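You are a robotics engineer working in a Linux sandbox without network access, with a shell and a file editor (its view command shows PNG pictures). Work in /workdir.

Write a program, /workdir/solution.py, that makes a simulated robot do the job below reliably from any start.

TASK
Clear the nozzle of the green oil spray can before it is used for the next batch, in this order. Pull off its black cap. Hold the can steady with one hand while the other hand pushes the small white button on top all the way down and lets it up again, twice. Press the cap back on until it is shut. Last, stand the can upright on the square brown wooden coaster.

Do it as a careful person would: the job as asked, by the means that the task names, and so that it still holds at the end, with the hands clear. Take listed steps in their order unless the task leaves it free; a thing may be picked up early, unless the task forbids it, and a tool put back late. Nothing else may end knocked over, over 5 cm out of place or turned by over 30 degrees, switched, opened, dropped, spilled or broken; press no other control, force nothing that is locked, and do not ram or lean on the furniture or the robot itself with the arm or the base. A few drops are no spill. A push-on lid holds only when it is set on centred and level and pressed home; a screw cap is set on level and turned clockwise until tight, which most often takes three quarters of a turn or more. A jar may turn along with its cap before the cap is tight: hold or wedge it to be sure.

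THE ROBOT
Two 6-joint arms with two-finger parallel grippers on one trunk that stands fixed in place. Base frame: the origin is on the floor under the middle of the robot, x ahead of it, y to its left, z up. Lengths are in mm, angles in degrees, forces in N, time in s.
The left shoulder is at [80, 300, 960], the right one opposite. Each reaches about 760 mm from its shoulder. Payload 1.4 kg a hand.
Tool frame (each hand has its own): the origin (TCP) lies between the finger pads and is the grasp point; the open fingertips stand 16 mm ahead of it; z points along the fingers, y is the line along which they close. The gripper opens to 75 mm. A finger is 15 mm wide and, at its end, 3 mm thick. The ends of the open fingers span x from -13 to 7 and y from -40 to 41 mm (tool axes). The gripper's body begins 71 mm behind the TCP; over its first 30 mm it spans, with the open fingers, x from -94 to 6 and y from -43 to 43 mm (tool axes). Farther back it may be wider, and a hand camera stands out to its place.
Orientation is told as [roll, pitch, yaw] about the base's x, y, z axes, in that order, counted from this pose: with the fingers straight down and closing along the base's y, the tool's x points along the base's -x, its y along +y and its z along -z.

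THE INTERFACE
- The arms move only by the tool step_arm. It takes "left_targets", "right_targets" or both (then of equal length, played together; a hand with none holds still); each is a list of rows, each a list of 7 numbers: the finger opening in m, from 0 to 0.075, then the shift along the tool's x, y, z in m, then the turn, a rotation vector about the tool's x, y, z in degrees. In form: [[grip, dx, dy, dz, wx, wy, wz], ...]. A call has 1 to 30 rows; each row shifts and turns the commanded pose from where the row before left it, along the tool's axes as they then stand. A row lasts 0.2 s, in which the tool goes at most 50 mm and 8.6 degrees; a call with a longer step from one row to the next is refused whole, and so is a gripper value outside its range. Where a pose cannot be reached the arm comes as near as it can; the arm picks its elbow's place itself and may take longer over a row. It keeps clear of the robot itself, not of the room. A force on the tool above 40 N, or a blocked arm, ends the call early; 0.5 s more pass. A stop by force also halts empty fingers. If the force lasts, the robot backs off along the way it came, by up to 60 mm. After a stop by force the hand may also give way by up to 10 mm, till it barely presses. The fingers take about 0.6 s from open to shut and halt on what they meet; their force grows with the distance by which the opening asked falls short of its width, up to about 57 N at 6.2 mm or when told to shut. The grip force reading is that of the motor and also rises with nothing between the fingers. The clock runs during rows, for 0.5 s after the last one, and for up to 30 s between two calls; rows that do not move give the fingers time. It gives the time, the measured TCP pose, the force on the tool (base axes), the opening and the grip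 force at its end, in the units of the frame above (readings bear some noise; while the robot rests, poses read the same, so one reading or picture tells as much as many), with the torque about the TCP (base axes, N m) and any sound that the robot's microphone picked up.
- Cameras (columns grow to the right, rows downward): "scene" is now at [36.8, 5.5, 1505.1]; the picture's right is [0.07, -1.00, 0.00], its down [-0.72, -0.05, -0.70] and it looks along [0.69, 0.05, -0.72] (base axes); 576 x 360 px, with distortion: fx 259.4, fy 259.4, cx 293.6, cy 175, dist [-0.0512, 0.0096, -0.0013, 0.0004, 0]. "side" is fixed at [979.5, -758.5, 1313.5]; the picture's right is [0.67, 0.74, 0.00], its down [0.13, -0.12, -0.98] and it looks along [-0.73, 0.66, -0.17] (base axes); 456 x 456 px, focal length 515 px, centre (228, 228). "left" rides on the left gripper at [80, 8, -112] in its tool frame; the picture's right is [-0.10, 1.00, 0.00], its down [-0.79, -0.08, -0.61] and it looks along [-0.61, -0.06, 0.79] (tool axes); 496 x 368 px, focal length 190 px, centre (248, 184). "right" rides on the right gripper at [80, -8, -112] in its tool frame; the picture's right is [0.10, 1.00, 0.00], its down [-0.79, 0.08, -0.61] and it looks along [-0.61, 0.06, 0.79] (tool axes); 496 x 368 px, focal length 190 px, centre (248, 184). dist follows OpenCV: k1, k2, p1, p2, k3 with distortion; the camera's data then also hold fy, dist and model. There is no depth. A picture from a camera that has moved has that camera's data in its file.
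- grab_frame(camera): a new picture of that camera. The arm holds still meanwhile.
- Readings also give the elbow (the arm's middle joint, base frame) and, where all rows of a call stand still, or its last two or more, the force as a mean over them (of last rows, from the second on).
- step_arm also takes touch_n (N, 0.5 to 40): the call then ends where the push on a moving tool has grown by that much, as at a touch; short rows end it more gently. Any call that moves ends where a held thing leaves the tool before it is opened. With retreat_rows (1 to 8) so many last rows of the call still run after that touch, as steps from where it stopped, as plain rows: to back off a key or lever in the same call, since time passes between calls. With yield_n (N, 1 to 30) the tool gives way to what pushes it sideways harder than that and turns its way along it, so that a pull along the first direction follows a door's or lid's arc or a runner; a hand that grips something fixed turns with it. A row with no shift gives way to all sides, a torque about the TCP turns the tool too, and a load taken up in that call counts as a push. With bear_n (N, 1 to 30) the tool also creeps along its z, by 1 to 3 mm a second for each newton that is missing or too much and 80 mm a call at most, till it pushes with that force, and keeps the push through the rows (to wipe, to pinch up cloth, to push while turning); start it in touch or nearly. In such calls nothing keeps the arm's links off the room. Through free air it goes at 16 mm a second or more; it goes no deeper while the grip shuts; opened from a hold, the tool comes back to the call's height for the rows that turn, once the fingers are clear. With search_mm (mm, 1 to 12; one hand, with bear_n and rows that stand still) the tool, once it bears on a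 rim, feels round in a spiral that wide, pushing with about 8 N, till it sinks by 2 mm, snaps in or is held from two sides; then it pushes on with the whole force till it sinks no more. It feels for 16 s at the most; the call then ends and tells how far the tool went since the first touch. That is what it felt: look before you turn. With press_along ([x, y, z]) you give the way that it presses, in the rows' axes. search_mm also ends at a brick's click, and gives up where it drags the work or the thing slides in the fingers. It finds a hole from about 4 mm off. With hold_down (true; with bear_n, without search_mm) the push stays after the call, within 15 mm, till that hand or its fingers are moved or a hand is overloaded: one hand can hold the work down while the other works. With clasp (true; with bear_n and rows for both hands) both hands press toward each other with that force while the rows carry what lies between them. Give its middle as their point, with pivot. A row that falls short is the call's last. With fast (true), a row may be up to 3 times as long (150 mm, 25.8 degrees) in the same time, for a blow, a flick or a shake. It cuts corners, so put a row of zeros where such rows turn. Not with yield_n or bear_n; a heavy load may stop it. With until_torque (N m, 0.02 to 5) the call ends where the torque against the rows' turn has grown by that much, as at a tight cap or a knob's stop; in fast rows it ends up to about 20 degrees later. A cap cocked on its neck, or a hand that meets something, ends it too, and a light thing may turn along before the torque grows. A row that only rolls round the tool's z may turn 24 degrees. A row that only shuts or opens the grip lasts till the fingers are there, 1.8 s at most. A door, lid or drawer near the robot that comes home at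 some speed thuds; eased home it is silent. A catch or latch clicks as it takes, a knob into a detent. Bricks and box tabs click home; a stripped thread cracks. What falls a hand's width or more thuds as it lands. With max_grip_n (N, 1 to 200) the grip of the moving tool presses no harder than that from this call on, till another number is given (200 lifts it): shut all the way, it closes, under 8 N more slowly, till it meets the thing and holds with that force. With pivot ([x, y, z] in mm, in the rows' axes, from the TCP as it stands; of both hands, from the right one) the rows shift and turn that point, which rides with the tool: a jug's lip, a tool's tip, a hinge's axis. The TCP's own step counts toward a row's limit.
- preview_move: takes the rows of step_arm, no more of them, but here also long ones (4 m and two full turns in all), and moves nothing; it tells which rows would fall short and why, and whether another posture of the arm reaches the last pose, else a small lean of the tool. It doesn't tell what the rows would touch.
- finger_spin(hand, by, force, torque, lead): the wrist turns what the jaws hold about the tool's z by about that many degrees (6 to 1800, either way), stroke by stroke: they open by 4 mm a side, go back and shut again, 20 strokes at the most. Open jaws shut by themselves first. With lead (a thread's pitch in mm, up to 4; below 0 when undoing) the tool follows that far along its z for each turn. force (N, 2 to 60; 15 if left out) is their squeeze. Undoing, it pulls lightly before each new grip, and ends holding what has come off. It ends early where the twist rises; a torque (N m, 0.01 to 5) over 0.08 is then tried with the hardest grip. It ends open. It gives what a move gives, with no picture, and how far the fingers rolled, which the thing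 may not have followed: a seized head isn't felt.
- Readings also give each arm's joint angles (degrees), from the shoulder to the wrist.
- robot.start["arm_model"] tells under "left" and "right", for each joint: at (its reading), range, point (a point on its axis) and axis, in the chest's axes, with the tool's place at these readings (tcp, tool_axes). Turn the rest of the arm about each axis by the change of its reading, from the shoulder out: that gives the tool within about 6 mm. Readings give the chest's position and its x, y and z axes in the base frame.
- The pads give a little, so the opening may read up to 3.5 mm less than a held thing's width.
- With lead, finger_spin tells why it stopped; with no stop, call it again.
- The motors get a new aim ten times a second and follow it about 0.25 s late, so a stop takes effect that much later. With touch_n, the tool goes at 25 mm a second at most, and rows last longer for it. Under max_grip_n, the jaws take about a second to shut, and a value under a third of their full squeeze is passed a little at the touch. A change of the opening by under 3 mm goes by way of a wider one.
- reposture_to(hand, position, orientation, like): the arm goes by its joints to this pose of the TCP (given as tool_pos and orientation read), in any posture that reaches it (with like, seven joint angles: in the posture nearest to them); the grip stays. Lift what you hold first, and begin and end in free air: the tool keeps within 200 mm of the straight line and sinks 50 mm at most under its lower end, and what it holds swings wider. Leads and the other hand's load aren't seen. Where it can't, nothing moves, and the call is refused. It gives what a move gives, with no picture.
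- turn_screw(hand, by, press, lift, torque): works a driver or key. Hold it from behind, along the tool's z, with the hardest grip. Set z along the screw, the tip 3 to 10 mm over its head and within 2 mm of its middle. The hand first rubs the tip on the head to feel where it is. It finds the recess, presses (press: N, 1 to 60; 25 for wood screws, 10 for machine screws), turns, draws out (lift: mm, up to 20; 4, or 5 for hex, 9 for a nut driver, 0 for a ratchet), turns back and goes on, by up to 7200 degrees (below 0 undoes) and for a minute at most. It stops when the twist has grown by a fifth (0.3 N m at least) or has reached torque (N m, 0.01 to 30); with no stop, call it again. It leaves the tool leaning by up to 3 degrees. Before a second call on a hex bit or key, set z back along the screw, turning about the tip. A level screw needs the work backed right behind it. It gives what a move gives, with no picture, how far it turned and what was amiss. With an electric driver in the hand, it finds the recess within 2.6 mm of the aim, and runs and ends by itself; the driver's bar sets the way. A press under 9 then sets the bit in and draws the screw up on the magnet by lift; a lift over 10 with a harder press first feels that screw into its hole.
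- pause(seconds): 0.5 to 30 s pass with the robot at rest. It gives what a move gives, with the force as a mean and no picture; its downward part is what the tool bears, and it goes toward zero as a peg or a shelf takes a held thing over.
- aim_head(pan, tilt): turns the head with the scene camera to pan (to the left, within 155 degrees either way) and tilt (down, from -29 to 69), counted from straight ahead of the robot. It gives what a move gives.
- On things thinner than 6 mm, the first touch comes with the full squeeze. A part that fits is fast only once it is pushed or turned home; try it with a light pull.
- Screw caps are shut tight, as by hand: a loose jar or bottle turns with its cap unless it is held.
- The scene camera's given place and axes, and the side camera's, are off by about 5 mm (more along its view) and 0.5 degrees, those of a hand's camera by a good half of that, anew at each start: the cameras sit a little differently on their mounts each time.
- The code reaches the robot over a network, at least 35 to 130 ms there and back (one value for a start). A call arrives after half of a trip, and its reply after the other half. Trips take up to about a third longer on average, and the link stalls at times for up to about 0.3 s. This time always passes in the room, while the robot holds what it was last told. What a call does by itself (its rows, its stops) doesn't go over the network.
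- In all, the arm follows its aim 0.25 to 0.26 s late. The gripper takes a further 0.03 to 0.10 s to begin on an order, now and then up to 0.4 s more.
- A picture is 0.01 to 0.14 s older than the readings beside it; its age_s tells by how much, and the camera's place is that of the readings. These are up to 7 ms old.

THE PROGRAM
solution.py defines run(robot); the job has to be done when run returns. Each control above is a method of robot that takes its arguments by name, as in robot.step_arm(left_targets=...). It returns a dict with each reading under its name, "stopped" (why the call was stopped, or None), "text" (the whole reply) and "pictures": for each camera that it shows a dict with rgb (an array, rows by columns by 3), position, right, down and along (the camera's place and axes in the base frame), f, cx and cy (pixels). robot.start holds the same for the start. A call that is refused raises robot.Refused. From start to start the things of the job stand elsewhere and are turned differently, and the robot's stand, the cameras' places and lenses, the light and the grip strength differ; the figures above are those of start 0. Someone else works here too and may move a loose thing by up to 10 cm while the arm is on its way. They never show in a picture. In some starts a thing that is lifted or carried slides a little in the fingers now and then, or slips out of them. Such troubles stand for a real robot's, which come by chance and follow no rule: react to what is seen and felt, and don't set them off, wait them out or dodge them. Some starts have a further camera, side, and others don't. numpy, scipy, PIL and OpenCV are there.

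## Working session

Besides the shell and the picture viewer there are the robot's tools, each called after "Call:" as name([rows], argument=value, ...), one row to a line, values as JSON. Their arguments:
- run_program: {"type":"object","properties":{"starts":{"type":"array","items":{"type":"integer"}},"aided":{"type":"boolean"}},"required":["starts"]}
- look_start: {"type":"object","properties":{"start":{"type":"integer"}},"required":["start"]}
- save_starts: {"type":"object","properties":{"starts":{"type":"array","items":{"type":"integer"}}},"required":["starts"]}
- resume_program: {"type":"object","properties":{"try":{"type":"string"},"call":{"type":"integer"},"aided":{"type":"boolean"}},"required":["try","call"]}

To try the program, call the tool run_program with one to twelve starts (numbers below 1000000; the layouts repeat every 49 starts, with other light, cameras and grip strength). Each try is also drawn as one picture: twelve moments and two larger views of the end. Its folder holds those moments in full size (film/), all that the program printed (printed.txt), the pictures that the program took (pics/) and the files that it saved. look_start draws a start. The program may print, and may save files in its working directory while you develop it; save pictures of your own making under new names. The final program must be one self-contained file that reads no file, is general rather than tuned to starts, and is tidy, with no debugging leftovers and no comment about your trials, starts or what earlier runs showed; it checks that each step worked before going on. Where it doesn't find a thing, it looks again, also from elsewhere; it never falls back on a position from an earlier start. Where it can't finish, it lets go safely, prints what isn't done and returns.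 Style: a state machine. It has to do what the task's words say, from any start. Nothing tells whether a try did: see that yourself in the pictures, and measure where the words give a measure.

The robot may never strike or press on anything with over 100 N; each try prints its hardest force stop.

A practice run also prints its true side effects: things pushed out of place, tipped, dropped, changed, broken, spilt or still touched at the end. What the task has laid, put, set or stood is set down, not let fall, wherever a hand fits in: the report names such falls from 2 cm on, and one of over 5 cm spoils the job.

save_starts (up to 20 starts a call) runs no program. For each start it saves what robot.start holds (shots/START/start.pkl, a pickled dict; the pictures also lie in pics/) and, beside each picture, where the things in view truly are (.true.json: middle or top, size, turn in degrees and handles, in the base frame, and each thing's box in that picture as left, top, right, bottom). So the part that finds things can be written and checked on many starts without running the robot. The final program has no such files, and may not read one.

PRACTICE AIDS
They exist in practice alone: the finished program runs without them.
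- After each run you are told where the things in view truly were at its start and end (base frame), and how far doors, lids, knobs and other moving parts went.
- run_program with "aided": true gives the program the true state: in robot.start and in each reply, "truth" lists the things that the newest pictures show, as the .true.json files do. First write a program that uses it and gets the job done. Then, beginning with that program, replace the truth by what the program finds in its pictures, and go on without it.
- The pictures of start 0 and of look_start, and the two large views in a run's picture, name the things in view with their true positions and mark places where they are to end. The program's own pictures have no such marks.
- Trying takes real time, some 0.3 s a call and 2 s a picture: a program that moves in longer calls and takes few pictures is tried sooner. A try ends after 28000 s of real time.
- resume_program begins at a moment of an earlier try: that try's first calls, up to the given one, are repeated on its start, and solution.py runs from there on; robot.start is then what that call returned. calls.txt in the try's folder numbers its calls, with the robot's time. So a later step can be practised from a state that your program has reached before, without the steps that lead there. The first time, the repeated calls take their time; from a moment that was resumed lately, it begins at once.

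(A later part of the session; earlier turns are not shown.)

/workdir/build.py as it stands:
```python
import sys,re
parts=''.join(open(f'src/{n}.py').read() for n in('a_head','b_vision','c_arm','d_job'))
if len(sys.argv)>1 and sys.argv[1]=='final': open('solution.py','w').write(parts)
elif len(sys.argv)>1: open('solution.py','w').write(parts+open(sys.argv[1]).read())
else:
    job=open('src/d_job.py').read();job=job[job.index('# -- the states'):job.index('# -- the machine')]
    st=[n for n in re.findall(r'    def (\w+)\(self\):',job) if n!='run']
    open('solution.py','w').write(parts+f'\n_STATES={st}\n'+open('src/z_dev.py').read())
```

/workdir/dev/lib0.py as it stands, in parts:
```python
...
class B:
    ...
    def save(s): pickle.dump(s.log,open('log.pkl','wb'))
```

```bash
cd /workdir && cat src/c_arm.py
```

```text
# ---------------------------------------------------------------- arms

class Kinematics:
    """The six joints of one arm, from the robot's own model. Angles are in radians here."""

    JOINTS = [0, 1, 3, 4, 5, 6]
    STIFFNESS = np.array([80.0, 80.0, 80.0, 10.0, 10.0, 10.0])  # N m per radian
    USUAL = np.radians([0, 30, 80, 20, 90, 0])

    def __init__(self, model, chest):
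        self.rest = np.radians(model["at"])[self.JOINTS]
        self.limits = np.radians(model["range"])[self.JOINTS]
        self.points = np.array(model["point"])[self.JOINTS] + chest
        self.axes = unit(np.array(model["axis"])[self.JOINTS])
        self.tool = Pose(np.array(model["tcp"]) + chest, turn(turn_vector(np.array(model["tool_axes"]).T)))
        self.base = self.points[0]

    def forward(self, joints):
        """The tool's pose, and its Jacobian (mm and radians)."""
        R, shift, axes, points = np.eye(3), np.zeros(3), [], []
        for point, axis, own in zip(self.points, self.axes, turn(self.axes * (joints - self.rest)[:, None])):
            axes.append(R @ axis)
            points.append(shift + R @ point)
            shift, R = shift + R @ (point - own @ point), R @ own
        pose = Pose(shift + R @ self.tool.p, R @ self.tool.R)
        return pose, np.hstack([np.cross(axes, pose.p - np.array(points)), axes]).T

    def inverse(self, pose):
        """Joint angles for a pose, or None where it is out of reach."""
        joints, scale = self.USUAL.copy(), np.array([1, 1, 1, 200, 200, 200.0])
        for _ in range(40):
            reached, jacobian = self.forward(joints)
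            miss = np.concatenate([pose.p - reached.p, turn_vector(pose.R @ reached.R.T)]) * scale
            if np.linalg.norm(miss) < 0.2:
                return joints
            jacobian = jacobian * scale[:, None]
            step = np.linalg.solve(jacobian.T @ jacobian + 20 * np.eye(6), jacobian.T @ miss)
            joints = np.clip(joints + step * min(1, 0.5 / np.abs(step).max()), *self.limits.T)
        return None

    def margin(self, pose):
        """Degrees left to the nearest joint limit or to the stretched elbow; -1 out of reach."""
        joints = self.inverse(pose)
        if joints is None:
            return -1.0
        room = np.degrees(np.minimum(joints - self.limits[:, 0], self.limits[:, 1] - joints))
        return float(min(room.min(), np.degrees(joints[2]) - 20))

    def straining(self, pose, force):
        """The pose to command so that the soft joints, held at the given pose, exert this force and torque."""
        joints = self.inverse(pose)
        if joints is None or not np.any(force):
            return pose
        before, jacobian = self.forward(joints)
        after, _ = self.forward(joints + jacobian.T @ (force * [1e-3, 1e-3, 1e-3, 1, 1, 1]) / self.STIFFNESS)
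        return Pose(pose.p + after.p - before.p, after.R @ before.R.T @ pose.R)

    def radial(self, place):
        return azimuth_of(place - self.base)


FAST, STEADY, SLOW = 28.0, 12.0, 6.0  # mm a row
OPEN = 75.0
GRIPPER_ROW = 250  # from this row on, a hand's camera sees its own gripper
NO_FORCE = np.zeros(6)


def upward(newtons, torque=(0.0, 0.0, 0.0)):
    """A force along the upright, with a torque in N m."""
    return np.concatenate([newtons * UP, torque])


class Setback(Exception):
    """A step did not work out."""


class Hand:
    """Moves one tool to where it is to be read, allowing for the give of its joints."""

    def __init__(self, body, name):
        self.body, self.name = body, name
        start = body.robot.start
        self.arm = Kinematics(start["arm_model"][name], np.array(start["chest position"]))
        self.grip = OPEN
        self.sync()

    @property
    def pose(self):
        reading = self.body.reading
        R = Rotation.from_euler("xyz", reading[self.name + "_orientation"], degrees=True).as_matrix()
        return Pose(np.array(reading[self.name + "_tool_pos"], float), R * [-1, 1, -1])

    @property
    def width(self):
        return self.body.reading[self.name + "_gripper_width"]

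    @property
    def holding(self):
        return self.grip == 0 and 48 < self.width < 62

    def sync(self):
        """Takes the measured pose as the commanded one, as the robot does after a stop."""
        self.aim = self.command = self.pose
        self.trim, self.force = np.zeros(6), NO_FORCE

    def rows_to(self, pose):
        shift, spin = pose.p - self.command.p, turn_vector(self.command.R.T @ pose.R)
        count = int(max(np.linalg.norm(shift) / 48, np.linalg.norm(np.degrees(spin)) / 8.3)) + 1
        rows = [[self.grip / 1000, *((self.command.R @ turn(spin * k / count)).T @ shift / count / 1000),
                 *(np.degrees(spin) / count)] for k in range(count)]
        self.command = pose
        return rows

    def path(self, target=None, speed=FAST, force=None, trim=None, count=None):
        """Rows that go straight to the target and change to the force given, starting and ending gently."""
        target = self.aim if target is None else target
        force = self.force if force is None else force
        trim = self.trim if trim is None else trim
        shift, spin = target.p - self.aim.p, turn_vector(target.R @ self.aim.R.T)
        count = count or 1 + int(max(np.linalg.norm(shift + trim[:3] - self.trim[:3]) / speed,
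                                     np.linalg.norm(np.degrees(spin)) / (2 + speed / 9),
                                     np.linalg.norm(force - self.force) / 2))
        rows = []
        for share in (1 - np.cos(np.linspace(0, np.pi, count + 1)[1:])) / 2:
            offset = self.trim + share * (trim - self.trim)
            pose = Pose(self.aim.p + share * shift + offset[:3], turn(offset[3:]) @ turn(share * spin) @ self.aim.R)
            rows += self.rows_to(self.arm.straining(pose, self.force + share * (force - self.force)))
        self.aim, self.force, self.trim = target, force, trim
        return rows

    def still(self, count):
        return [[self.grip / 1000] + [0.0] * 6] * count

    def move(self, target=None, speed=FAST, force=None, trim=None):
        self.body.play({self: self.path(target, speed, force, trim)})

    def reach(self, target, speed=FAST, force=None, within=1.5):
        """Moves, and then works off what the readings show to be missing."""
        far = np.linalg.norm(target.p - self.aim.p) > 150
        self.move(target, speed, force, trim=self.trim / 2 if far else None)
        for _ in range(3):
            miss = np.concatenate([target.p - self.pose.p, turn_vector(target.R @ self.pose.R.T)])
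            if np.linalg.norm(miss[:3]) < within and np.linalg.norm(np.degrees(miss[3:])) < within * 0.7:
                break
            if np.linalg.norm(self.trim[:3] + miss[:3]) > 45:
                break
            self.move(target, SLOW, trim=self.trim + 0.9 * miss)
        if np.linalg.norm(target.p - self.pose.p) > within + 9:
            raise Setback(f"the {self.name} hand does not get to its place")

    def pulse(self, peak, end):
        """Rows that raise the force to a peak, keep it a moment, and bring it down to the end value."""
        return self.path(force=peak, count=7) + self.still(2) + self.path(force=end, count=3)

    def relax(self):
        """Stops pushing, and stays where it is."""
        self.move(self.pose, STEADY, force=NO_FORCE)

        self.grip = opening
        self.body.play({self: self.still(2)})

    def let_go(self):
        if self.grip != OPEN:
            self.relax()
            self.set_grip(OPEN)

    def step_toward(self, shift):
        """Shifts the tool by as much of this as its joints allow."""
        for share in (1.0, 0.75, 0.5, 0.25):
            if self.arm.margin(self.aim.shifted(share * shift)) > 3:
                return self.move(self.aim.shifted(share * shift), STEADY)

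    def back_off(self, distance):
        self.step_toward(-distance * self.aim.R[:, 2])

    def look(self):
        view = self.body.look(self.name)
        view.hide_rows(GRIPPER_ROW)
        return view


class Body:
    """The robot's two hands, its cameras and its microphone."""

    def __init__(self, robot):
        self.robot, self.reading = robot, robot.start
        self.sounds = ""
        self.left, self.right = Hand(self, "left"), Hand(self, "right")

    def play(self, rows):
        """Plays each hand's rows together. A hand with fewer rows waits at its last."""
        length = max(map(len, rows.values()))
        rows = {hand: np.array(own + hand.still(length - len(own))).tolist() for hand, own in rows.items()}
        for first in range(0, length, 30):
            reply = self.robot.step_arm(**{hand.name + "_targets": own[first:first + 30] for hand, own in rows.items()})
            self.reading = reply
            self.sounds += "".join(line for line in reply["text"].splitlines() if "heard" in line)
            if reply["stopped"] or "out of reach" in reply["text"]:
                short = max(np.linalg.norm(hand.aim.p - hand.pose.p) for hand in rows)
                for hand in rows:
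                    hand.sync()
                if reply["stopped"] or short > 30:
                    raise Setback(reply["stopped"] or "a pose was out of reach")
                return

    def listen(self):
        """What has been heard since the last time of asking."""
        sounds, self.sounds = self.sounds, ""
        return sounds

    def look(self, camera):
        return View(self.robot.grab_frame(camera=camera)["pictures"][camera])

    def look_around(self):
        """Views of the counter from the head, turned another way for each."""
        for pan, tilt in ((-3, 47), (-18, 42), (15, 52)):
            if np.abs(np.subtract(self.reading["head pan, tilt"], (pan, tilt))).max() > 2:
                self.reading = self.robot.aim_head(pan=pan, tilt=tilt)
            yield self.look("scene")
```

```bash
cd /workdir && cat src/d_job.py
```

```text
# ---------------------------------------------------------------- the job

# How a hand takes a thing: the tool point's height on its axis, how far short of the axis, the pitch.
Grasp = namedtuple("Grasp", "height short pitch")
CAN_GRASP = Grasp(95.0, 6.0, 11.0)  # low enough to keep off the cap, pitched to keep the camera off the counter
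CAP_GRASP = Grasp(48.0, 6.0, 28.0)  # high enough to keep off the other hand's fingers
SEATED_CAP_GRASP = CAP_GRASP._replace(height=CAP_SEAT + CAP_GRASP.height)
ON_BUTTON = Grasp(BUTTON_TOP + 7.0, 0.0, 12.0)
FROM_AFAR, FROM_NEAR = (140, 80, 35, 0), (90, 35, 0)  # the distances at which a hand stops to look

# The hands work face to face at a spot near the counter's edge, where both are at their stiffest.
HOLD_AZIMUTH, BUTTON_AZIMUTH, PARK_AZIMUTH = 90.0, -67.0, -45.0
CAP_AZIMUTHS = (-65.0, -58.0, -50.0)
SPOT_TO_CAP_PLACE = np.array([5.0, 135.0, 0.0])
CAN_WEIGHT = 2.6
CARRY_HEIGHT = 23.0
CLEAR_OF_BUTTON = 52.0
PRESSES = 2
MOST_STEPS, MOST_SETBACKS = 60, 6


def grasp_pose(thing, grasp, azimuth, standoff=0.0):
    level = turn_onto(UP, thing.up)
    R = level @ side_axes(azimuth, grasp.pitch)
    return Pose(thing.at(grasp.height) - grasp.short * level @ heading(azimuth) - standoff * R[:, 2], R)


def swung(pose, about, to, angle):
    """The pose, turned about the upright through one point and moved with it to another."""
    spin = turn(np.radians(angle) * UP)
    return Pose(to + spin @ (pose.p - about), spin @ pose.R)


def level_distance(a, b):
    return float(np.linalg.norm((a - b)[:2]))


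def sight(hand, pieces, guess, height, spread, least_score=0.45):
    """Where the hand's camera sees a round thing that should be near the guess.

    The spread is the doubt about the guess: sideways, along the axis, and in its lean.
    """
    view = hand.look()
    for doubt in (np.array(spread), np.maximum(spread, (16, 16, 5))):
        thing, score = RoundFit(view, pieces, guess, height, doubt).solve()
        if score > least_score:
            return thing
    raise Setback(f"the {hand.name} hand does not see what it is after")


def close_in(hand, pieces, thing, grasp, azimuth, standoffs, raised=0.0):
    """Steers the hand up to a thing by its own camera; gives the thing as last seen."""
    def goal(standoff):
        return grasp_pose(thing, grasp, azimuth, standoff).shifted(raised * UP)

    if len(standoffs) > 3 and hand.arm.margin(goal(standoffs[0]).shifted(30 * UP)) < 10:
        standoffs = standoffs[1:]
    hand.reach(goal(standoffs[0]).shifted((30 - raised) * UP), within=5)
    spread = (14, 14, 4)
    for standoff in standoffs[1:]:
        thing = sight(hand, pieces, thing, grasp.height, spread)
        spread = (8, 5, 2.5)
        way, ahead = goal(standoff).p - hand.pose.p, goal(standoff).R[:, 2]
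        if abs(way @ goal(standoff).R[:, 1]) > 8:
            hand.move(goal(standoff + way @ ahead), STEADY)
        hand.reach(goal(standoff), STEADY, within=3 if standoff else 1.5)
    for _ in range(3):
        thing = sight(hand, pieces, thing, grasp.height, (5, 3, 2))
        if np.linalg.norm(goal(0).p - hand.pose.p) < 3 and angle_between(goal(0).R[:, 1], hand.pose.R[:, 1]) < 2:
            break
        hand.reach(goal(0), SLOW)
    return thing


class Load:
    """A thing in a hand. Poses are given as for the first grip; a slide in the fingers is made up for."""

    def __init__(self, hand, pieces, thing, grasp, azimuth, standoffs, weight=0.0):
        self.hand, self.pieces, self.height, self.weight = hand, pieces, grasp.height, weight
        self.thing = close_in(hand, pieces, thing, grasp, azimuth, standoffs)
        hand.set_grip(0)
        if not hand.holding:
            raise Setback(f"the {hand.name} hand closed to {hand.width:.0f} mm")
        self.taken_at = hand.pose
        self.first = self.now = self.thing.seen_from(self.taken_at)

    def corrected(self, pose):
        R = pose.R @ turn_onto(self.now.up, self.first.up)
        return Pose(pose.p + pose.R @ self.first.foot - R @ self.now.foot, R)

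    def seat(self):
        """Looks at how the thing sits in the fingers. If it has slid, then most likely downward."""
        hand = self.hand
        if not hand.holding:
            raise Setback(f"the {hand.name} hand has lost its load")
        guess = Axis(self.now.at(-15), self.now.up).carried_by(hand.pose)
        return sight(hand, self.pieces, guess, self.height, (3, 14, 3), 0.32).seen_from(hand.pose)

    def has_slid(self):
        seen = self.seat()
        shift = seen.at(self.height) - self.now.at(self.height)
        slid = abs(shift @ self.now.up) > 8 or np.linalg.norm(shift) > 14 or angle_between(seen.up, self.now.up) > 8
        if slid:
            self.now = seen
        return slid

    def carry(self, pose, speed=STEADY, within=3.0):
        for _ in range(3):
            self.hand.move(self.corrected(pose), speed, force=upward(self.weight))
            if not self.has_slid():
                break
        self.hand.reach(self.corrected(pose), SLOW, within=within)

    def lower(self, pose):
        """Lowers the thing till its stand bears it, and lets go."""
        self.hand.move(self.corrected(pose).shifted(-4 * UP), SLOW / 2)
        self.hand.move(force=upward(-1.0))
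        self.hand.let_go()

    def set_down(self, pose):
        self.carry(pose.shifted(10 * UP), SLOW, within=2.0)
        self.lower(pose)

    def set_down_here(self):
        here = self.hand.pose
        angle = azimuth_of(here.R[:, 2]) - azimuth_of(self.taken_at.R[:, 2])
        self.lower(swung(self.taken_at, self.taken_at.p, np.append(here.p[:2], self.taken_at.p[2]), angle))


class Job:
    """The state machine. Each state does one step, checks it, and names the next state."""

    def __init__(self, robot):
        self.body = Body(robot)
        self.left, self.right = self.body.left, self.body.right
        self.edge = self.can = self.coaster = self.cap_place = None  # as the head sees them
        self.can_for_left = None  # as the left hand sees it
        self.cap_azimuth = None
        self.carried_can = self.carried_cap = None
        self.capped, self.presses, self.shut, self.placed = True, 0, False, False
        self.setbacks = 0

    # -- things that several states do

    @property
    def can_pieces(self):
        return CAPPED_CAN if self.capped else CAN_BODY

    @staticmethod
    def home(hand):
        """Beside the hand's shoulder, clear of the work and of the head's view."""
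        place = np.array([335.0, 1.1 * hand.arm.base[1], 1110.0])
        return Pose(place, side_axes(hand.arm.radial(place), 15))

    def go_home(self, hand):
        if hand.pose.p[2] < COUNTER_Z:
            hand.move(Pose(np.array([min(hand.aim.p[0], 300), hand.aim.p[1], 1015]), hand.aim.R))
        hand.move(self.home(hand), force=NO_FORCE, trim=np.zeros(6))

    def withdraw(self, hand):
        hand.let_go()
        if np.linalg.norm(hand.pose.p - self.home(hand).p) > 40:
            hand.back_off(70)
            hand.step_toward(25 * UP)
            self.go_home(hand)

    def locate(self):
        """Finds the counter's edge, the coaster and the can from the head, and whether the cap is on."""
        for view in self.body.look_around():
            bare, bare_score = find_can(view, capped=False)
            coaster, coaster_score = find_coaster(view, bare.foot)
            stand = COUNTER_Z + COASTER_HEIGHT * (level_distance(bare.foot, coaster) < 55)
            can, can_score = find_can(view, True, stand)
            capped = can_score > max(0.45, 0.75 * bare_score)
            edge, edge_score = find_edge(view)
            if (capped or bare_score > 0.5) and coaster_score > 0.22 and edge_score > 0.1:
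                self.can, self.capped, self.coaster, self.edge = can if capped else bare, capped, coaster, edge
                return
        raise Setback("the can or the coaster is not to be seen")

    def work_spot(self):
        spots = [np.array([self.edge + 62, y, COUNTER_Z]) for y in (100, 120, 140, 160, 180)]
        return next((spot for spot in spots if level_distance(spot, self.coaster) > 115), spots[-1])

    @staticmethod
    def can_azimuth(hand, place, wish):
        """The azimuth nearest to the wish, up to 20 degrees off the radial, and the room that it leaves."""
        radial = hand.arm.radial(place)
        for lean in (20, 10, 0):
            azimuth = float(np.clip(np.clip(wish, radial - lean, radial + lean), -62, 62))
            room = hand.arm.margin(grasp_pose(Axis(place, UP), CAN_GRASP, azimuth).shifted(CARRY_HEIGHT * UP))
            if room > 20:
                break
        return azimuth, room

    def stops_along(self, way):
        """Shares of the can's way at which to check the grip: more often where a sunken can would push the coaster."""
        shares, length = [0.0], np.linalg.norm(way) + 1e-6
        while shares[-1] < 1:
            free = level_distance(self.can.foot + shares[-1] * way, self.coaster) - 85
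            shares.append(min(1.0, shares[-1] + np.clip(free, 44, 110) / length))
        return shares

    def carry_can(self, hand, azimuth, place, end_azimuth):
        """Lifts the can a little and carries it to above a place; gives the pose to set it down."""
        load = self.carried_can = Load(hand, self.can_pieces, self.can, CAN_GRASP, azimuth, FROM_AFAR, CAN_WEIGHT)
        middle = load.taken_at.p + CAN_GRASP.short * heading(azimuth)
        way = place - self.can.foot
        lift = (COUNTER_Z + CARRY_HEIGHT - self.can.foot[2]) * UP
        for share in self.stops_along(way):
            over = middle + share * way * [1, 1, 0] + lift
            load.carry(swung(load.taken_at, middle, over, share * (end_azimuth - azimuth)), STEADY if share else SLOW)
        return swung(load.taken_at, middle, middle + way, end_azimuth - azimuth)

    def set_can_down(self, pose, place):
        self.carried_can.set_down(pose)
        self.carried_can, self.can = None, Axis(place, UP)

    def over_can(self, gap, standoff=0.0):
        """The left hand's pose with the held cap in line with the can, this far above its seat.

        Higher up, the hand tips back: that spares reach and lifts the cap's far rim over the button.
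        """
        can, cap = self.can_for_left, self.carried_cap.now
        R = grasp_pose(can, CAP_GRASP, self.cap_azimuth).R
        tip = turn(-np.radians(np.interp(gap, (30, CLEAR_OF_BUTTON), (0, 12))) * R[:, 1])
        R = tip @ turn_onto(R @ cap.up, can.up) @ R
        return Pose(can.at(CAP_SEAT + gap) - R @ cap.foot - standoff * heading(self.cap_azimuth), R)

    # -- the states

    def get_ready(self):
        self.go_home(self.right)
        self.go_home(self.left)
        return self.survey

    def survey(self):
        self.locate()
        self.shut = self.shut and self.capped and "pop" not in self.body.listen()
        if self.shut:
            self.placed = level_distance(self.can.foot, self.coaster) < 12
            return None if self.placed else self.stand_can
        return self.bring_can if level_distance(self.can.foot, self.work_spot()) > 25 else self.hold_can

    def bring_can(self):
        hand, spot, end_azimuth = self.right, self.work_spot(), HOLD_AZIMUTH - 15
        azimuth, room = self.can_azimuth(hand, self.can.foot, end_azimuth)
        if room < 15 and self.can.foot[1] > 0:
            hand, end_azimuth = self.left, self.left.arm.radial(spot)
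            azimuth, room = self.can_azimuth(hand, self.can.foot, end_azimuth)
        self.set_can_down(self.carry_can(hand, azimuth, spot, end_azimuth), spot)
        if hand is self.left:
            self.withdraw(hand)
        else:
            hand.back_off(70)
        return self.hold_can

    def hold_can(self):
        Load(self.right, self.can_pieces, self.can, CAN_GRASP, HOLD_AZIMUTH, FROM_NEAR)
        self.can_for_left = self.can
        lifted = [grasp_pose(self.can, SEATED_CAP_GRASP, azimuth).shifted(70 * UP) for azimuth in CAP_AZIMUTHS]
        self.cap_azimuth = next((azimuth for azimuth, pose in zip(CAP_AZIMUTHS, lifted)
                                 if self.left.arm.margin(pose) >= 0), CAP_AZIMUTHS[-1])
        if self.capped:
            return self.pull_cap
        return self.press_button if self.presses < PRESSES else self.fetch_cap

    def pull_cap(self):
        left, right = self.left, self.right
        cap = Load(left, CAPPED_CAN, self.can_for_left, SEATED_CAP_GRASP, self.cap_azimuth, FROM_NEAR)
        self.can_for_left, self.cap_place = cap.thing, self.can.foot + SPOT_TO_CAP_PLACE
        cap.pieces, cap.height = LOOSE_CAP, CAP_GRASP.height
        cap.first = cap.now = Axis(cap.first.at(CAP_SEAT), cap.first.up)
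        for pull in (11, 14, 18, 23):
            self.body.play({left: left.pulse(upward(pull), upward(7)), right: right.pulse(upward(-pull), upward(-7))})
            if left.pose.p[2] > cap.taken_at.p[2] + 20:
                break
        else:
            raise Setback("the cap does not come off")
        if not left.holding:
            raise Setback("the fingers slid off the cap")
        self.capped, self.carried_cap = False, cap
        self.body.play({left: left.path(self.over_can(CLEAR_OF_BUTTON), force=NO_FORCE, count=6),
                        right: right.path(force=NO_FORCE, count=6)})
        return self.park_cap

    def park_cap(self):
        left, cap = self.left, self.carried_cap
        seat = cap.first.carried_by(cap.taken_at)
        foot = self.can_for_left.at(CAP_SEAT) + SPOT_TO_CAP_PLACE - CAP_SEAT * seat.up
        parked = swung(cap.taken_at, seat.foot, foot, PARK_AZIMUTH - azimuth_of(cap.taken_at.R[:, 2]))
        self.cap_place = self.can.foot + SPOT_TO_CAP_PLACE
        if level_distance(left.pose.p, self.can_for_left.at(CAP_SEAT)) < 70:
            left.reach(self.over_can(CLEAR_OF_BUTTON), STEADY, within=4)
            if cap.has_slid():
                left.reach(self.over_can(CLEAR_OF_BUTTON), STEADY, within=4)
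            left.move(self.over_can(CLEAR_OF_BUTTON, 80), STEADY)
        cap.carry(parked.shifted(30 * UP))
        cap.set_down(parked)
        self.carried_cap = None
        left.back_off(60)
        sight(left, LOOSE_CAP, cap.first.carried_by(parked), CAP_GRASP.height, (8, 6, 3))
        self.go_home(left)
        return self.press_button if self.presses < PRESSES else self.fetch_cap

    def press_button(self):
        left = self.left
        left.set_grip(0)
        standoffs = (70, 30, 0)
        while self.presses < PRESSES:
            self.can_for_left = close_in(left, CAN_BODY, self.can_for_left, ON_BUTTON, BUTTON_AZIMUTH, standoffs, 15)
            above, standoffs = left.aim, (0,)
            left.move(above.shifted(-15 * UP), SLOW)
            self.body.listen()
            give = np.linalg.norm(left.arm.straining(left.aim, upward(-10)).p - left.aim.p) / 10
            self.body.play({left: left.pulse(upward(-24), upward(-min(15, 82 / give)))})
            clicked = "click" in self.body.listen()
            left.move(force=NO_FORCE)
            left.reach(above, SLOW, within=3)
            if not (clicked and self.right.holding):
                raise Setback("the button did not click")
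            self.presses += 1
        self.withdraw(left)
        return self.fetch_cap

    def fetch_cap(self):
        for view in self.body.look_around():
            cap, score = find_cap(view, self.cap_place)
            if score > 0.5:
                self.cap_place, radial = cap.foot, self.left.arm.radial(cap.foot)
                azimuth = np.clip(azimuth_of(self.can.foot - cap.foot), radial - 35, radial + 35)
                self.carried_cap = Load(self.left, LOOSE_CAP, cap, CAP_GRASP, azimuth, FROM_AFAR)
                self.carried_cap.carry(self.carried_cap.taken_at.shifted(25 * UP), SLOW)
                return self.shut_cap
        raise Setback("the cap is not to be seen")

    def shut_cap(self):
        left, cap = self.left, self.carried_cap
        left.reach(self.over_can(30, 85), STEADY, within=5)
        cap.now = cap.seat()
        self.can_for_left = sight(left, CAN_BODY, self.can_for_left, LABEL_TOP, (7, 5, 2))
        left.reach(self.over_can(CLEAR_OF_BUTTON, 70), STEADY, within=4)
        left.reach(self.over_can(CLEAR_OF_BUTTON), STEADY, within=4)
        left.reach(self.over_can(24), SLOW, within=3)
        self.can_for_left = sight(left, CAN_BODY, self.can_for_left, LABEL_TOP, (5, 4, 2), 0.38)
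        left.reach(self.over_can(16), SLOW)
        left.move(self.over_can(0), SLOW / 2)
        self.body.listen()
        self.body.play({left: left.pulse(upward(-20), upward(-5))})
        left.move(force=NO_FORCE)
        if "snap" not in self.body.listen():
            raise Setback("the cap did not snap shut")
        self.capped, self.shut, self.carried_cap = True, True, None
        return self.let_go

    def let_go(self):
        self.withdraw(self.left)
        self.withdraw(self.right)
        return self.survey

    def stand_can(self):
        hand = self.right
        end_azimuth, _ = self.can_azimuth(hand, self.coaster, hand.arm.radial(self.can.foot))
        azimuth, _ = self.can_azimuth(hand, self.can.foot, end_azimuth)
        place = self.coaster + COASTER_HEIGHT * UP
        pose = self.carry_can(hand, azimuth, place, end_azimuth)
        if level_distance(find_coaster(self.body.look("scene"), place)[0], place) > 30:
            self.carried_can.carry(self.carried_can.taken_at.shifted(CARRY_HEIGHT * UP))
            raise Setback("the coaster is no longer where it was")
        self.set_can_down(pose, place)
        self.withdraw(hand)
        return self.survey

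    def recover(self):
        """Puts down what the hands carry, so that the job can go on from a fresh look."""
        can, self.carried_can = self.carried_can, None
        if can and can.hand.holding:
            can.set_down_here()
        self.left.relax()
        self.right.relax()
        if self.carried_cap and self.left.holding:
            return self.park_cap
        self.carried_cap = None
        return self.let_go

    # -- the machine

    def attempt(self, state):
        try:
            return state()
        except (Setback, self.body.robot.Refused) as setback:
            print("Setback:", setback)
            self.setbacks += 1
            return self.recover

    def give_up(self):
        if self.attempt(self.recover) == self.park_cap:
            self.attempt(self.park_cap)
        self.attempt(lambda: self.withdraw(self.left))
        self.attempt(lambda: self.withdraw(self.right))

    def run(self):
        state = self.get_ready
        for _ in range(MOST_STEPS):
            state = self.attempt(state)
            if state is None or self.setbacks > MOST_SETBACKS:
                break
        if state:
            self.give_up()
        steps = {"pressing the button twice": self.presses == PRESSES, "shutting the cap": self.shut,
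                 "standing the can on the coaster": self.placed}
        undone = [step for step, done in steps.items() if not done]
        print("Not done: " + ", ".join(undone) if undone else "Done.")


def run(robot):
    Job(robot).run()
```

```bash
cd /workdir && python build.py final && python -m py_compile solution.py && (python -m pyflakes solution.py 2>/dev/null; true) && awk 'length>120' solution.py | wc -l && grep -nE "truth|open\(|pickle|spoof|_STATES" solution.py; wc -l solution.py; cp solution.py solution_v2_final.py
```

```text
0
1061 solution.py
```

Call:
run_program(starts=[300,301,302,303,304,305,306,307,308,309,310,311], aided=false)

```text
start 300: the program ran to its end; ended at 259 s after 208 calls; force stops 0; side effects: none; picture: runs/031_start300/film.png
truly, at the start (base frame, mm): oil spray can middle [506.0, 13.0, 1016.0], turned -82.0 degrees; wooden coaster middle [585.0, -300.0, 944.0], turned 63.0 degrees; spray can cap middle [506.0, 13.0, 1104.0], turned -82.0 degrees; right baking cupboard door middle [468.0, -446.0, 525.0], turned to 0.0 degrees (shut 0.0, open 108.0)
truly, at the end (base frame, mm): oil spray can middle [575.0, -291.0, 1025.0], turned -62.0 degrees; spray button middle [575.0, -291.0, 1110.0], slid to -0.0 (shut 0.0, open 3.0); wooden coaster middle [585.0, -300.0, 944.0], turned 63.0 degrees; spray can cap middle [575.0, -291.0, 1113.0], turned -61.0 degrees
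truly, parts that move: right baking cupboard door turns from 0 (shut) to 108 (open) degrees: 0 at the start, 0 to 0 on the way, 0 at the end; spray button slides from 0 (shut) to 3 (open) mm: -0 at the start, -0 to 3 on the way, -0 at the end; top drawer slides from 0 (shut) to 615 (open) mm: 0 at the start, 0 to 0 on the way, 0 at the end; kettle switch turns from 0 (shut) to 14 (open) degrees: 0 at the start, 0 to 0 on the way, 0 at the end
Done.

start 301: the program ran to its end; ended at 262 s after 214 calls; force stops 0; side effects: none; picture: runs/031_start301/film.png
truly, at the start (base frame, mm): oil spray can middle [463.0, -118.0, 1016.0], turned 73.0 degrees; wooden coaster middle [423.0, -263.0, 944.0], turned 26.0 degrees; spray can cap middle [463.0, -118.0, 1104.0], turned 73.0 degrees
truly, at the end (base frame, mm): oil spray can middle [425.0, -266.0, 1025.0], turned 101.0 degrees; wooden coaster middle [423.0, -263.0, 944.0], turned 26.0 degrees; spray can cap middle [425.0, -266.0, 1113.0], turned 101.0 degrees
truly, parts that move: spray button slides from 0 (shut) to 3 (open) mm: -0 at the start, -0 to 2.9 on the way, -0 at the end; top drawer slides from 0 (shut) to 615 (open) mm: 0 at the start, 0 to 0 on the way, 0 at the end
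Done.

start 302: the program ran to its end; ended at 266 s after 214 calls; force stops 0; side effects: none; picture: runs/031_start302/film.png
truly, at the start (base frame, mm): oil spray can middle [595.0, 150.0, 1016.0], turned -14.0 degrees; wooden coaster middle [660.0, -148.0, 944.0], turned 46.0 degrees; spray can cap middle [595.0, 150.0, 1104.0], turned -14.0 degrees; right baking cupboard door middle [518.0, -346.0, 525.0], turned to 0.0 degrees (shut 0.0, open 108.0)
truly, at the end (base frame, mm): oil spray can middle [660.0, -142.0, 1025.0], turned 1.0 degrees; spray button middle [660.0, -142.0, 1110.0], slid to -0.0 (shut 0.0, open 3.0); wooden coaster middle [660.0, -148.0, 944.0], turned 46.0 degrees; spray can cap middle [660.0, -142.0, 1113.0], turned -2.0 degrees
truly, parts that move: right baking cupboard door turns from 0 (shut) to 108 (open) degrees: 0 at the start, 0 to 0 on the way, 0 at the end; spray button slides from 0 (shut) to 3 (open) mm: -0 at the start, -0 to 2.8 on the way, -0 at the end; kitchen scale tare button slides from 0 (shut) to 2 (open) mm: -0 at the start, -0 to -0 on the way, -0 at the end
Done.

start 303: the program ran to its end; ended at 289 s after 233 calls; force stops 0; side effects: none; picture: runs/031_start303/film.png
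truly, at the start (base frame, mm): oil spray can middle [673.0, 70.0, 1016.0], turned -31.0 degrees; wooden coaster middle [546.0, -200.0, 944.0], turned 68.0 degrees; right baking cupboard door middle [518.0, -346.0, 525.0], turned to 0.0 degrees (shut 0.0, open 108.0)
truly, at the end (base frame, mm): oil spray can middle [540.0, -196.0, 1025.0], turned 3.0 degrees; wooden coaster middle [546.0, -200.0, 944.0], turned 68.0 degrees; spray can cap middle [540.0, -196.0, 1113.0], turned 0.0 degrees
truly, parts that move: right baking cupboard door turns from 0 (shut) to 108 (open) degrees: 0 at the start, 0 to 0 on the way, 0 at the end; kitchen scale tare button slides from 0 (shut) to 2 (open) mm: -0 at the start, -0 to -0 on the way, -0 at the end; spray button slides from 0 (shut) to 3 (open) mm: -0 at the start, -0 to 2.8 on the way, -0 at the end
Done.

start 304: the program ran to its end; ended at 269 s after 230 calls; force stops 0; side effects: none; picture: runs/031_start304/film.png
truly, at the start (base frame, mm): oil spray can middle [592.0, -116.0, 1016.0], turned -8.0 degrees; wooden coaster middle [474.0, -108.0, 944.0], turned -161.0 degrees
truly, at the end (base frame, mm): oil spray can middle [470.0, -111.0, 1025.0], turned 28.0 degrees; wooden coaster middle [474.0, -108.0, 944.0], turned -161.0 degrees; spray can cap middle [470.0, -111.0, 1113.0], turned 27.0 degrees; measuring jug middle [715.0, -540.0, 1012.0], turned -70.0 degrees
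truly, parts that move: kitchen scale tare button slides from 0 (shut) to 2 (open) mm: -0 at the start, -0 to -0 on the way, -0 at the end; spray button slides from 0 (shut) to 3 (open) mm: -0 at the start, -0 to 3 on the way, -0 at the end; top drawer slides from 0 (shut) to 615 (open) mm: 0 at the start, 0 to 0 on the way, 0 at the end
Done.

start 305: the program ran to its end; ended at 258 s after 224 calls; force stops 0; side effects: none; picture: runs/031_start305/film.png
truly, at the start (base frame, mm): oil spray can middle [472.0, 54.0, 1016.0], turned 133.0 degrees; wooden coaster middle [515.0, -220.0, 944.0], turned -48.0 degrees; spray can cap middle [472.0, 54.0, 1104.0], turned 133.0 degrees
truly, at the end (base frame, mm): oil spray can middle [510.0, -212.0, 1025.0], turned 148.0 degrees; wooden coaster middle [515.0, -220.0, 944.0], turned -48.0 degrees; spray can cap middle [510.0, -212.0, 1113.0], turned 144.0 degrees
truly, parts that move: spray button slides from 0 (shut) to 3 (open) mm: -0 at the start, -0 to 3 on the way, -0 at the end; top drawer slides from 0 (shut) to 615 (open) mm: 0 at the start, 0 to 0 on the way, 0 at the end
Done.

start 306: the program ran to its end; ended at 262 s after 219 calls; force stops 0; side effects: none; picture: runs/031_start306/film.png
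truly, at the start (base frame, mm): oil spray can middle [536.0, 198.0, 1016.0], turned -110.0 degrees; wooden coaster middle [562.0, -228.0, 944.0], turned -69.0 degrees; spray can cap middle [536.0, 198.0, 1104.0], turned -110.0 degrees; right baking cupboard door middle [518.0, -346.0, 525.0], turned to 0.0 degrees (shut 0.0, open 108.0)
truly, at the end (base frame, mm): oil spray can middle [556.0, -218.0, 1025.0], turned -96.0 degrees; wooden coaster middle [562.0, -228.0, 944.0], turned -69.0 degrees; spray can cap middle [556.0, -218.0, 1113.0], turned -95.0 degrees
truly, parts that move: right baking cupboard door turns from 0 (shut) to 108 (open) degrees: 0 at the start, 0 to 0 on the way, 0 at the end; spray button slides from 0 (shut) to 3 (open) mm: -0 at the start, -0 to 3 on the way, -0 at the end
Done.

start 307: the program ran to its end; ended at 268 s after 233 calls; force stops 0; side effects: none; picture: runs/031_start307/film.png
truly, at the start (base frame, mm): oil spray can middle [580.0, 110.0, 1016.0], turned -25.0 degrees; wooden coaster middle [592.0, -111.0, 944.0], turned 166.0 degrees; spray can cap middle [580.0, 110.0, 1104.0], turned -25.0 degrees; right baking cupboard door middle [518.0, -446.0, 525.0], turned to 0.0 degrees (shut 0.0, open 108.0)
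truly, at the end (base frame, mm): oil spray can middle [594.0, -110.0, 1025.0], turned -8.0 degrees; wooden coaster middle [592.0, -111.0, 944.0], turned 166.0 degrees; spray can cap middle [594.0, -110.0, 1113.0], turned -11.0 degrees
truly, parts that move: right baking cupboard door turns from 0 (shut) to 108 (open) degrees: 0 at the start, 0 to 0 on the way, 0 at the end; spray button slides from 0 (shut) to 3 (open) mm: -0 at the start, -0 to 2.5 on the way, -0 at the end; top drawer slides from 0 (shut) to 615 (open) mm: 0 at the start, 0 to 0 on the way, 0 at the end
Done.

start 308: the program ran to its end; ended at 334 s after 290 calls; force stops 0; side effects: none; picture: runs/031_start308/film.png
truly, at the start (base frame, mm): oil spray can middle [463.0, -78.0, 1016.0], turned 51.0 degrees; wooden coaster middle [430.0, -198.0, 944.0], turned -8.0 degrees; spray can cap middle [463.0, -78.0, 1104.0], turned 51.0 degrees
truly, at the end (base frame, mm): oil spray can middle [430.0, -201.0, 1025.0], turned 78.0 degrees; wooden coaster middle [431.0, -198.0, 944.0], turned -8.0 degrees; spray can cap middle [430.0, -201.0, 1113.0], turned 75.0 degrees; measuring jug middle [715.0, -540.0, 1012.0], turned -70.0 degrees
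truly, parts that move: spray button slides from 0 (shut) to 3 (open) mm: -0 at the start, -0 to 3 on the way, -0 at the end; top drawer slides from 0 (shut) to 615 (open) mm: 0 at the start, 0 to 0 on the way, 0 at the end
Setback: the cap did not snap shut
Done.

start 309: the program ran to its end; ended at 263 s after 229 calls; force stops 0; side effects: none; picture: runs/031_start309/film.png
truly, at the start (base frame, mm): oil spray can middle [518.0, 116.0, 1016.0], turned 172.0 degrees; wooden coaster middle [484.0, -122.0, 944.0], turned -9.0 degrees; spray can cap middle [518.0, 116.0, 1104.0], turned 172.0 degrees; right baking cupboard door middle [468.0, -446.0, 525.0], turned to 0.0 degrees (shut 0.0, open 108.0)
truly, at the end (base frame, mm): oil spray can middle [492.0, -124.0, 1025.0], turned -174.0 degrees; wooden coaster middle [484.0, -122.0, 944.0], turned -10.0 degrees; spray can cap middle [492.0, -124.0, 1113.0], turned -174.0 degrees
truly, parts that move: right baking cupboard door turns from 0 (shut) to 108 (open) degrees: 0 at the start, 0 to 0 on the way, 0 at the end; spray button slides from 0 (shut) to 3 (open) mm: -0 at the start, -0 to 2.9 on the way, -0 at the end; top drawer slides from 0 (shut) to 615 (open) mm: 0 at the start, 0 to 0 on the way, 0 at the end
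Done.

start 310: the program ran to its end; ended at 327 s after 299 calls; force stops 0; side effects: none; picture: runs/031_start310/film.png
truly, at the start (base frame, mm): oil spray can middle [492.0, 29.0, 1016.0], turned 98.0 degrees; wooden coaster middle [539.0, -251.0, 944.0], turned -5.0 degrees; spray can cap middle [492.0, 29.0, 1104.0], turned 98.0 degrees; right baking cupboard door middle [468.0, -446.0, 525.0], turned to 0.0 degrees (shut 0.0, open 108.0)
truly, at the end (base frame, mm): oil spray can middle [537.0, -246.0, 1025.0], turned 144.0 degrees; wooden coaster middle [539.0, -251.0, 944.0], turned -5.0 degrees; spray can cap middle [537.0, -246.0, 1113.0], turned 140.0 degrees
truly, parts that move: right baking cupboard door turns from 0 (shut) to 108 (open) degrees: 0 at the start, 0 to 0 on the way, 0 at the end; spray button slides from 0 (shut) to 3 (open) mm: -0 at the start, -0 to 2.4 on the way, -0 at the end; top drawer slides from 0 (shut) to 615 (open) mm: 0 at the start, 0 to 0 on the way, 0 at the end
Done.

start 311: the program ran to its end; ended at 216 s after 180 calls; force stops 0; side effects: none; picture: runs/031_start311/film.png
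truly, at the start (base frame, mm): oil spray can middle [425.0, 105.0, 1016.0], turned 81.0 degrees; wooden coaster middle [583.0, -131.0, 944.0], turned 93.0 degrees; spray can cap middle [425.0, 105.0, 1104.0], turned 81.0 degrees
truly, at the end (base frame, mm): oil spray can middle [585.0, -133.0, 1025.0], turned 81.0 degrees; wooden coaster middle [583.0, -131.0, 944.0], turned 93.0 degrees; spray can cap middle [585.0, -133.0, 1113.0], turned 83.0 degrees; measuring jug middle [715.0, -490.0, 1012.0], turned -70.0 degrees
truly, parts that move: spray button slides from 0 (shut) to 3 (open) mm: -0 at the start, -0 to 2.7 on the way, -0 at the end; top drawer slides from 0 (shut) to 615 (open) mm: 0 at the start, 0 to 0 on the way, 0 at the end; kitchen scale tare button slides from 0 (shut) to 2 (open) mm: -0 at the start, -0 to -0 on the way, -0 at the end
Done.
```

View /workdir/runs/031_start308/film.png

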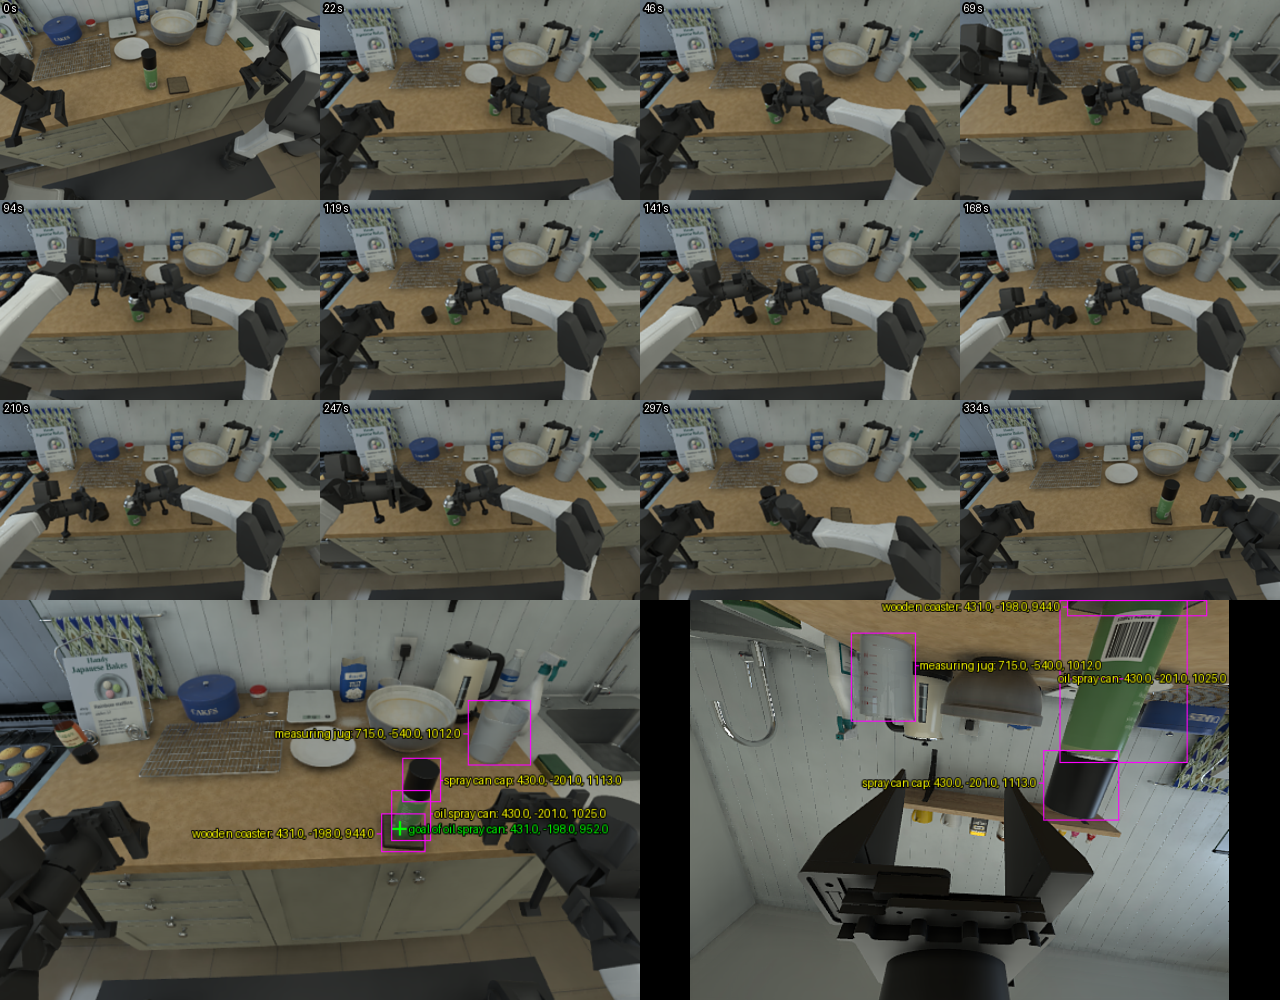

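```bash
cd /workdir && ls runs/031_start308 && sed -n 1,5p runs/031_start308/calls.txt | cut -c1-300 && grep -nE "heard|snap|click|pop|thud" runs/031_start308/calls.txt | cut -c1-250; ls runs/031_start308/pics | tr '\n' ' '
```

```text
calls.txt
film
film.png
pics
printed.txt
solution.py
1 3.6 s step_arm
2 7.1 s step_arm
3 8.3 s aim_head
4 8.4 s grab_frame
5 11.9 s step_arm
000_left.json 000_left.png 000_right.json 000_right.png 000_scene.json 000_scene.png 000_side.json 000_side.png 005_scene.json 005_scene.png 008_right.json 008_right.png 013_right.json 013_right.png 016_right.json 016_right.png 020_right.json 020_right.png 025_right.json 025_right.png 029_right.json 029_right.png 034_right.json 034_right.png 040_right.json 040_right.png 043_right.json 043_right.png 047_right.json 047_right.png 059_right.json 059_right.png 063_right.json 063_right.png 067_right.json 067_right.png 071_left.json 071_left.png 075_left.json 075_left.png 081_left.json 081_left.png 087_left.json 087_left.png 092_left.json 092_left.png 105_left.json 105_left.png 109_left.json 109_left.png 114_left.json 114_left.png 123_left.json 123_left.png 128_left.json 128_left.png 131_left.json 131_left.png 134_left.json 134_left.png 142_left.json 142_left.png 147_left.json 147_left.png 160_scene.json 160_scene.png 162_left.json 162_left.png 165_left.json 165_left.png 169_left.json 169_left.png 174_left.json 174_left.png 179_left.json 179_left.png 183_left.json 183_left.png 187_left.json 187_left.png 188_left.json 188_left.png 195_left.json 195_left.png 206_left.json 206_left.png 209_left.json 209_left.png 214_left.json 214_left.png 221_left.json 221_left.png 224_scene.json 224_scene.png 226_left.json 226_left.png 229_left.json 229_left.png 233_left.json 233_left.png 239_left.json 239_left.png 242_left.json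 242_left.png 245_left.json 245_left.png 249_left.json 249_left.png 250_left.json 250_left.png 256_left.json 256_left.png 276_scene.json 276_scene.png 279_right.json 279_right.png 281_right.json 281_right.png 284_right.json 284_right.png 287_right.json 287_right.png 291_right.json 291_right.png 296_right.json 296_right.png 299_right.json 299_right.png 303_right.json 303_right.png 307_right.json 307_right.png 310_right.json 310_right.png 313_scene.json 313_scene.png 315_right.json 315_right.png 326_scene.json 326_scene.png 
```

```bash
cd /workdir && python - <<'E'
from PIL import Image, ImageDraw
import glob
names=['179_left','183_left','187_left','188_left','195_left','206_left','249_left','250_left','256_left']
W,H=496,368
im=Image.new('RGB',(3*W,3*H))
for i,n in enumerate(names):
    p=Image.open(f'runs/031_start308/pics/{n}.png').convert('RGB').rotate(180)
    ImageDraw.Draw(p).text((4,4),n,fill=(255,255,0))
    im.paste(p,((i%3)*W,(i//3)*H))
im.save('v/a.png')
E
sed -n 170,215p runs/031_start308/calls.txt | tr '\n' ';'
```

```text
170 193.0 s step_arm;171 193.8 s step_arm;172 195.5 s step_arm;173 198.7 s step_arm;174 199.8 s step_arm;175 200.6 s step_arm;176 201.5 s step_arm;177 203.0 s step_arm;178 203.1 s grab_frame;179 205.4 s step_arm;180 208.8 s step_arm;181 208.8 s grab_frame;182 209.9 s step_arm;183 210.8 s step_arm;184 212.2 s step_arm;185 212.3 s grab_frame;186 213.3 s step_arm;187 214.9 s step_arm;188 215.7 s step_arm;189 216.4 s step_arm;190 217.6 s step_arm;191 219.3 s step_arm;192 219.4 s grab_frame;193 222.4 s step_arm;194 222.5 s grab_frame;195 225.4 s step_arm;196 225.4 s grab_frame;197 227.9 s step_arm;198 228.7 s step_arm;199 228.7 s grab_frame;200 230.3 s step_arm;201 231.1 s step_arm;202 231.9 s step_arm;203 231.9 s grab_frame;204 233.4 s step_arm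;205 234.2 s step_arm;206 234.9 s step_arm;207 235.7 s step_arm;208 235.8 s grab_frame;209 237.0 s step_arm;210 237.8 s step_arm;211 237.8 s grab_frame;212 239.8 s step_arm;213 241.5 s step_arm;214 241.6 s grab_frame;215 242.7 s step_arm;
```

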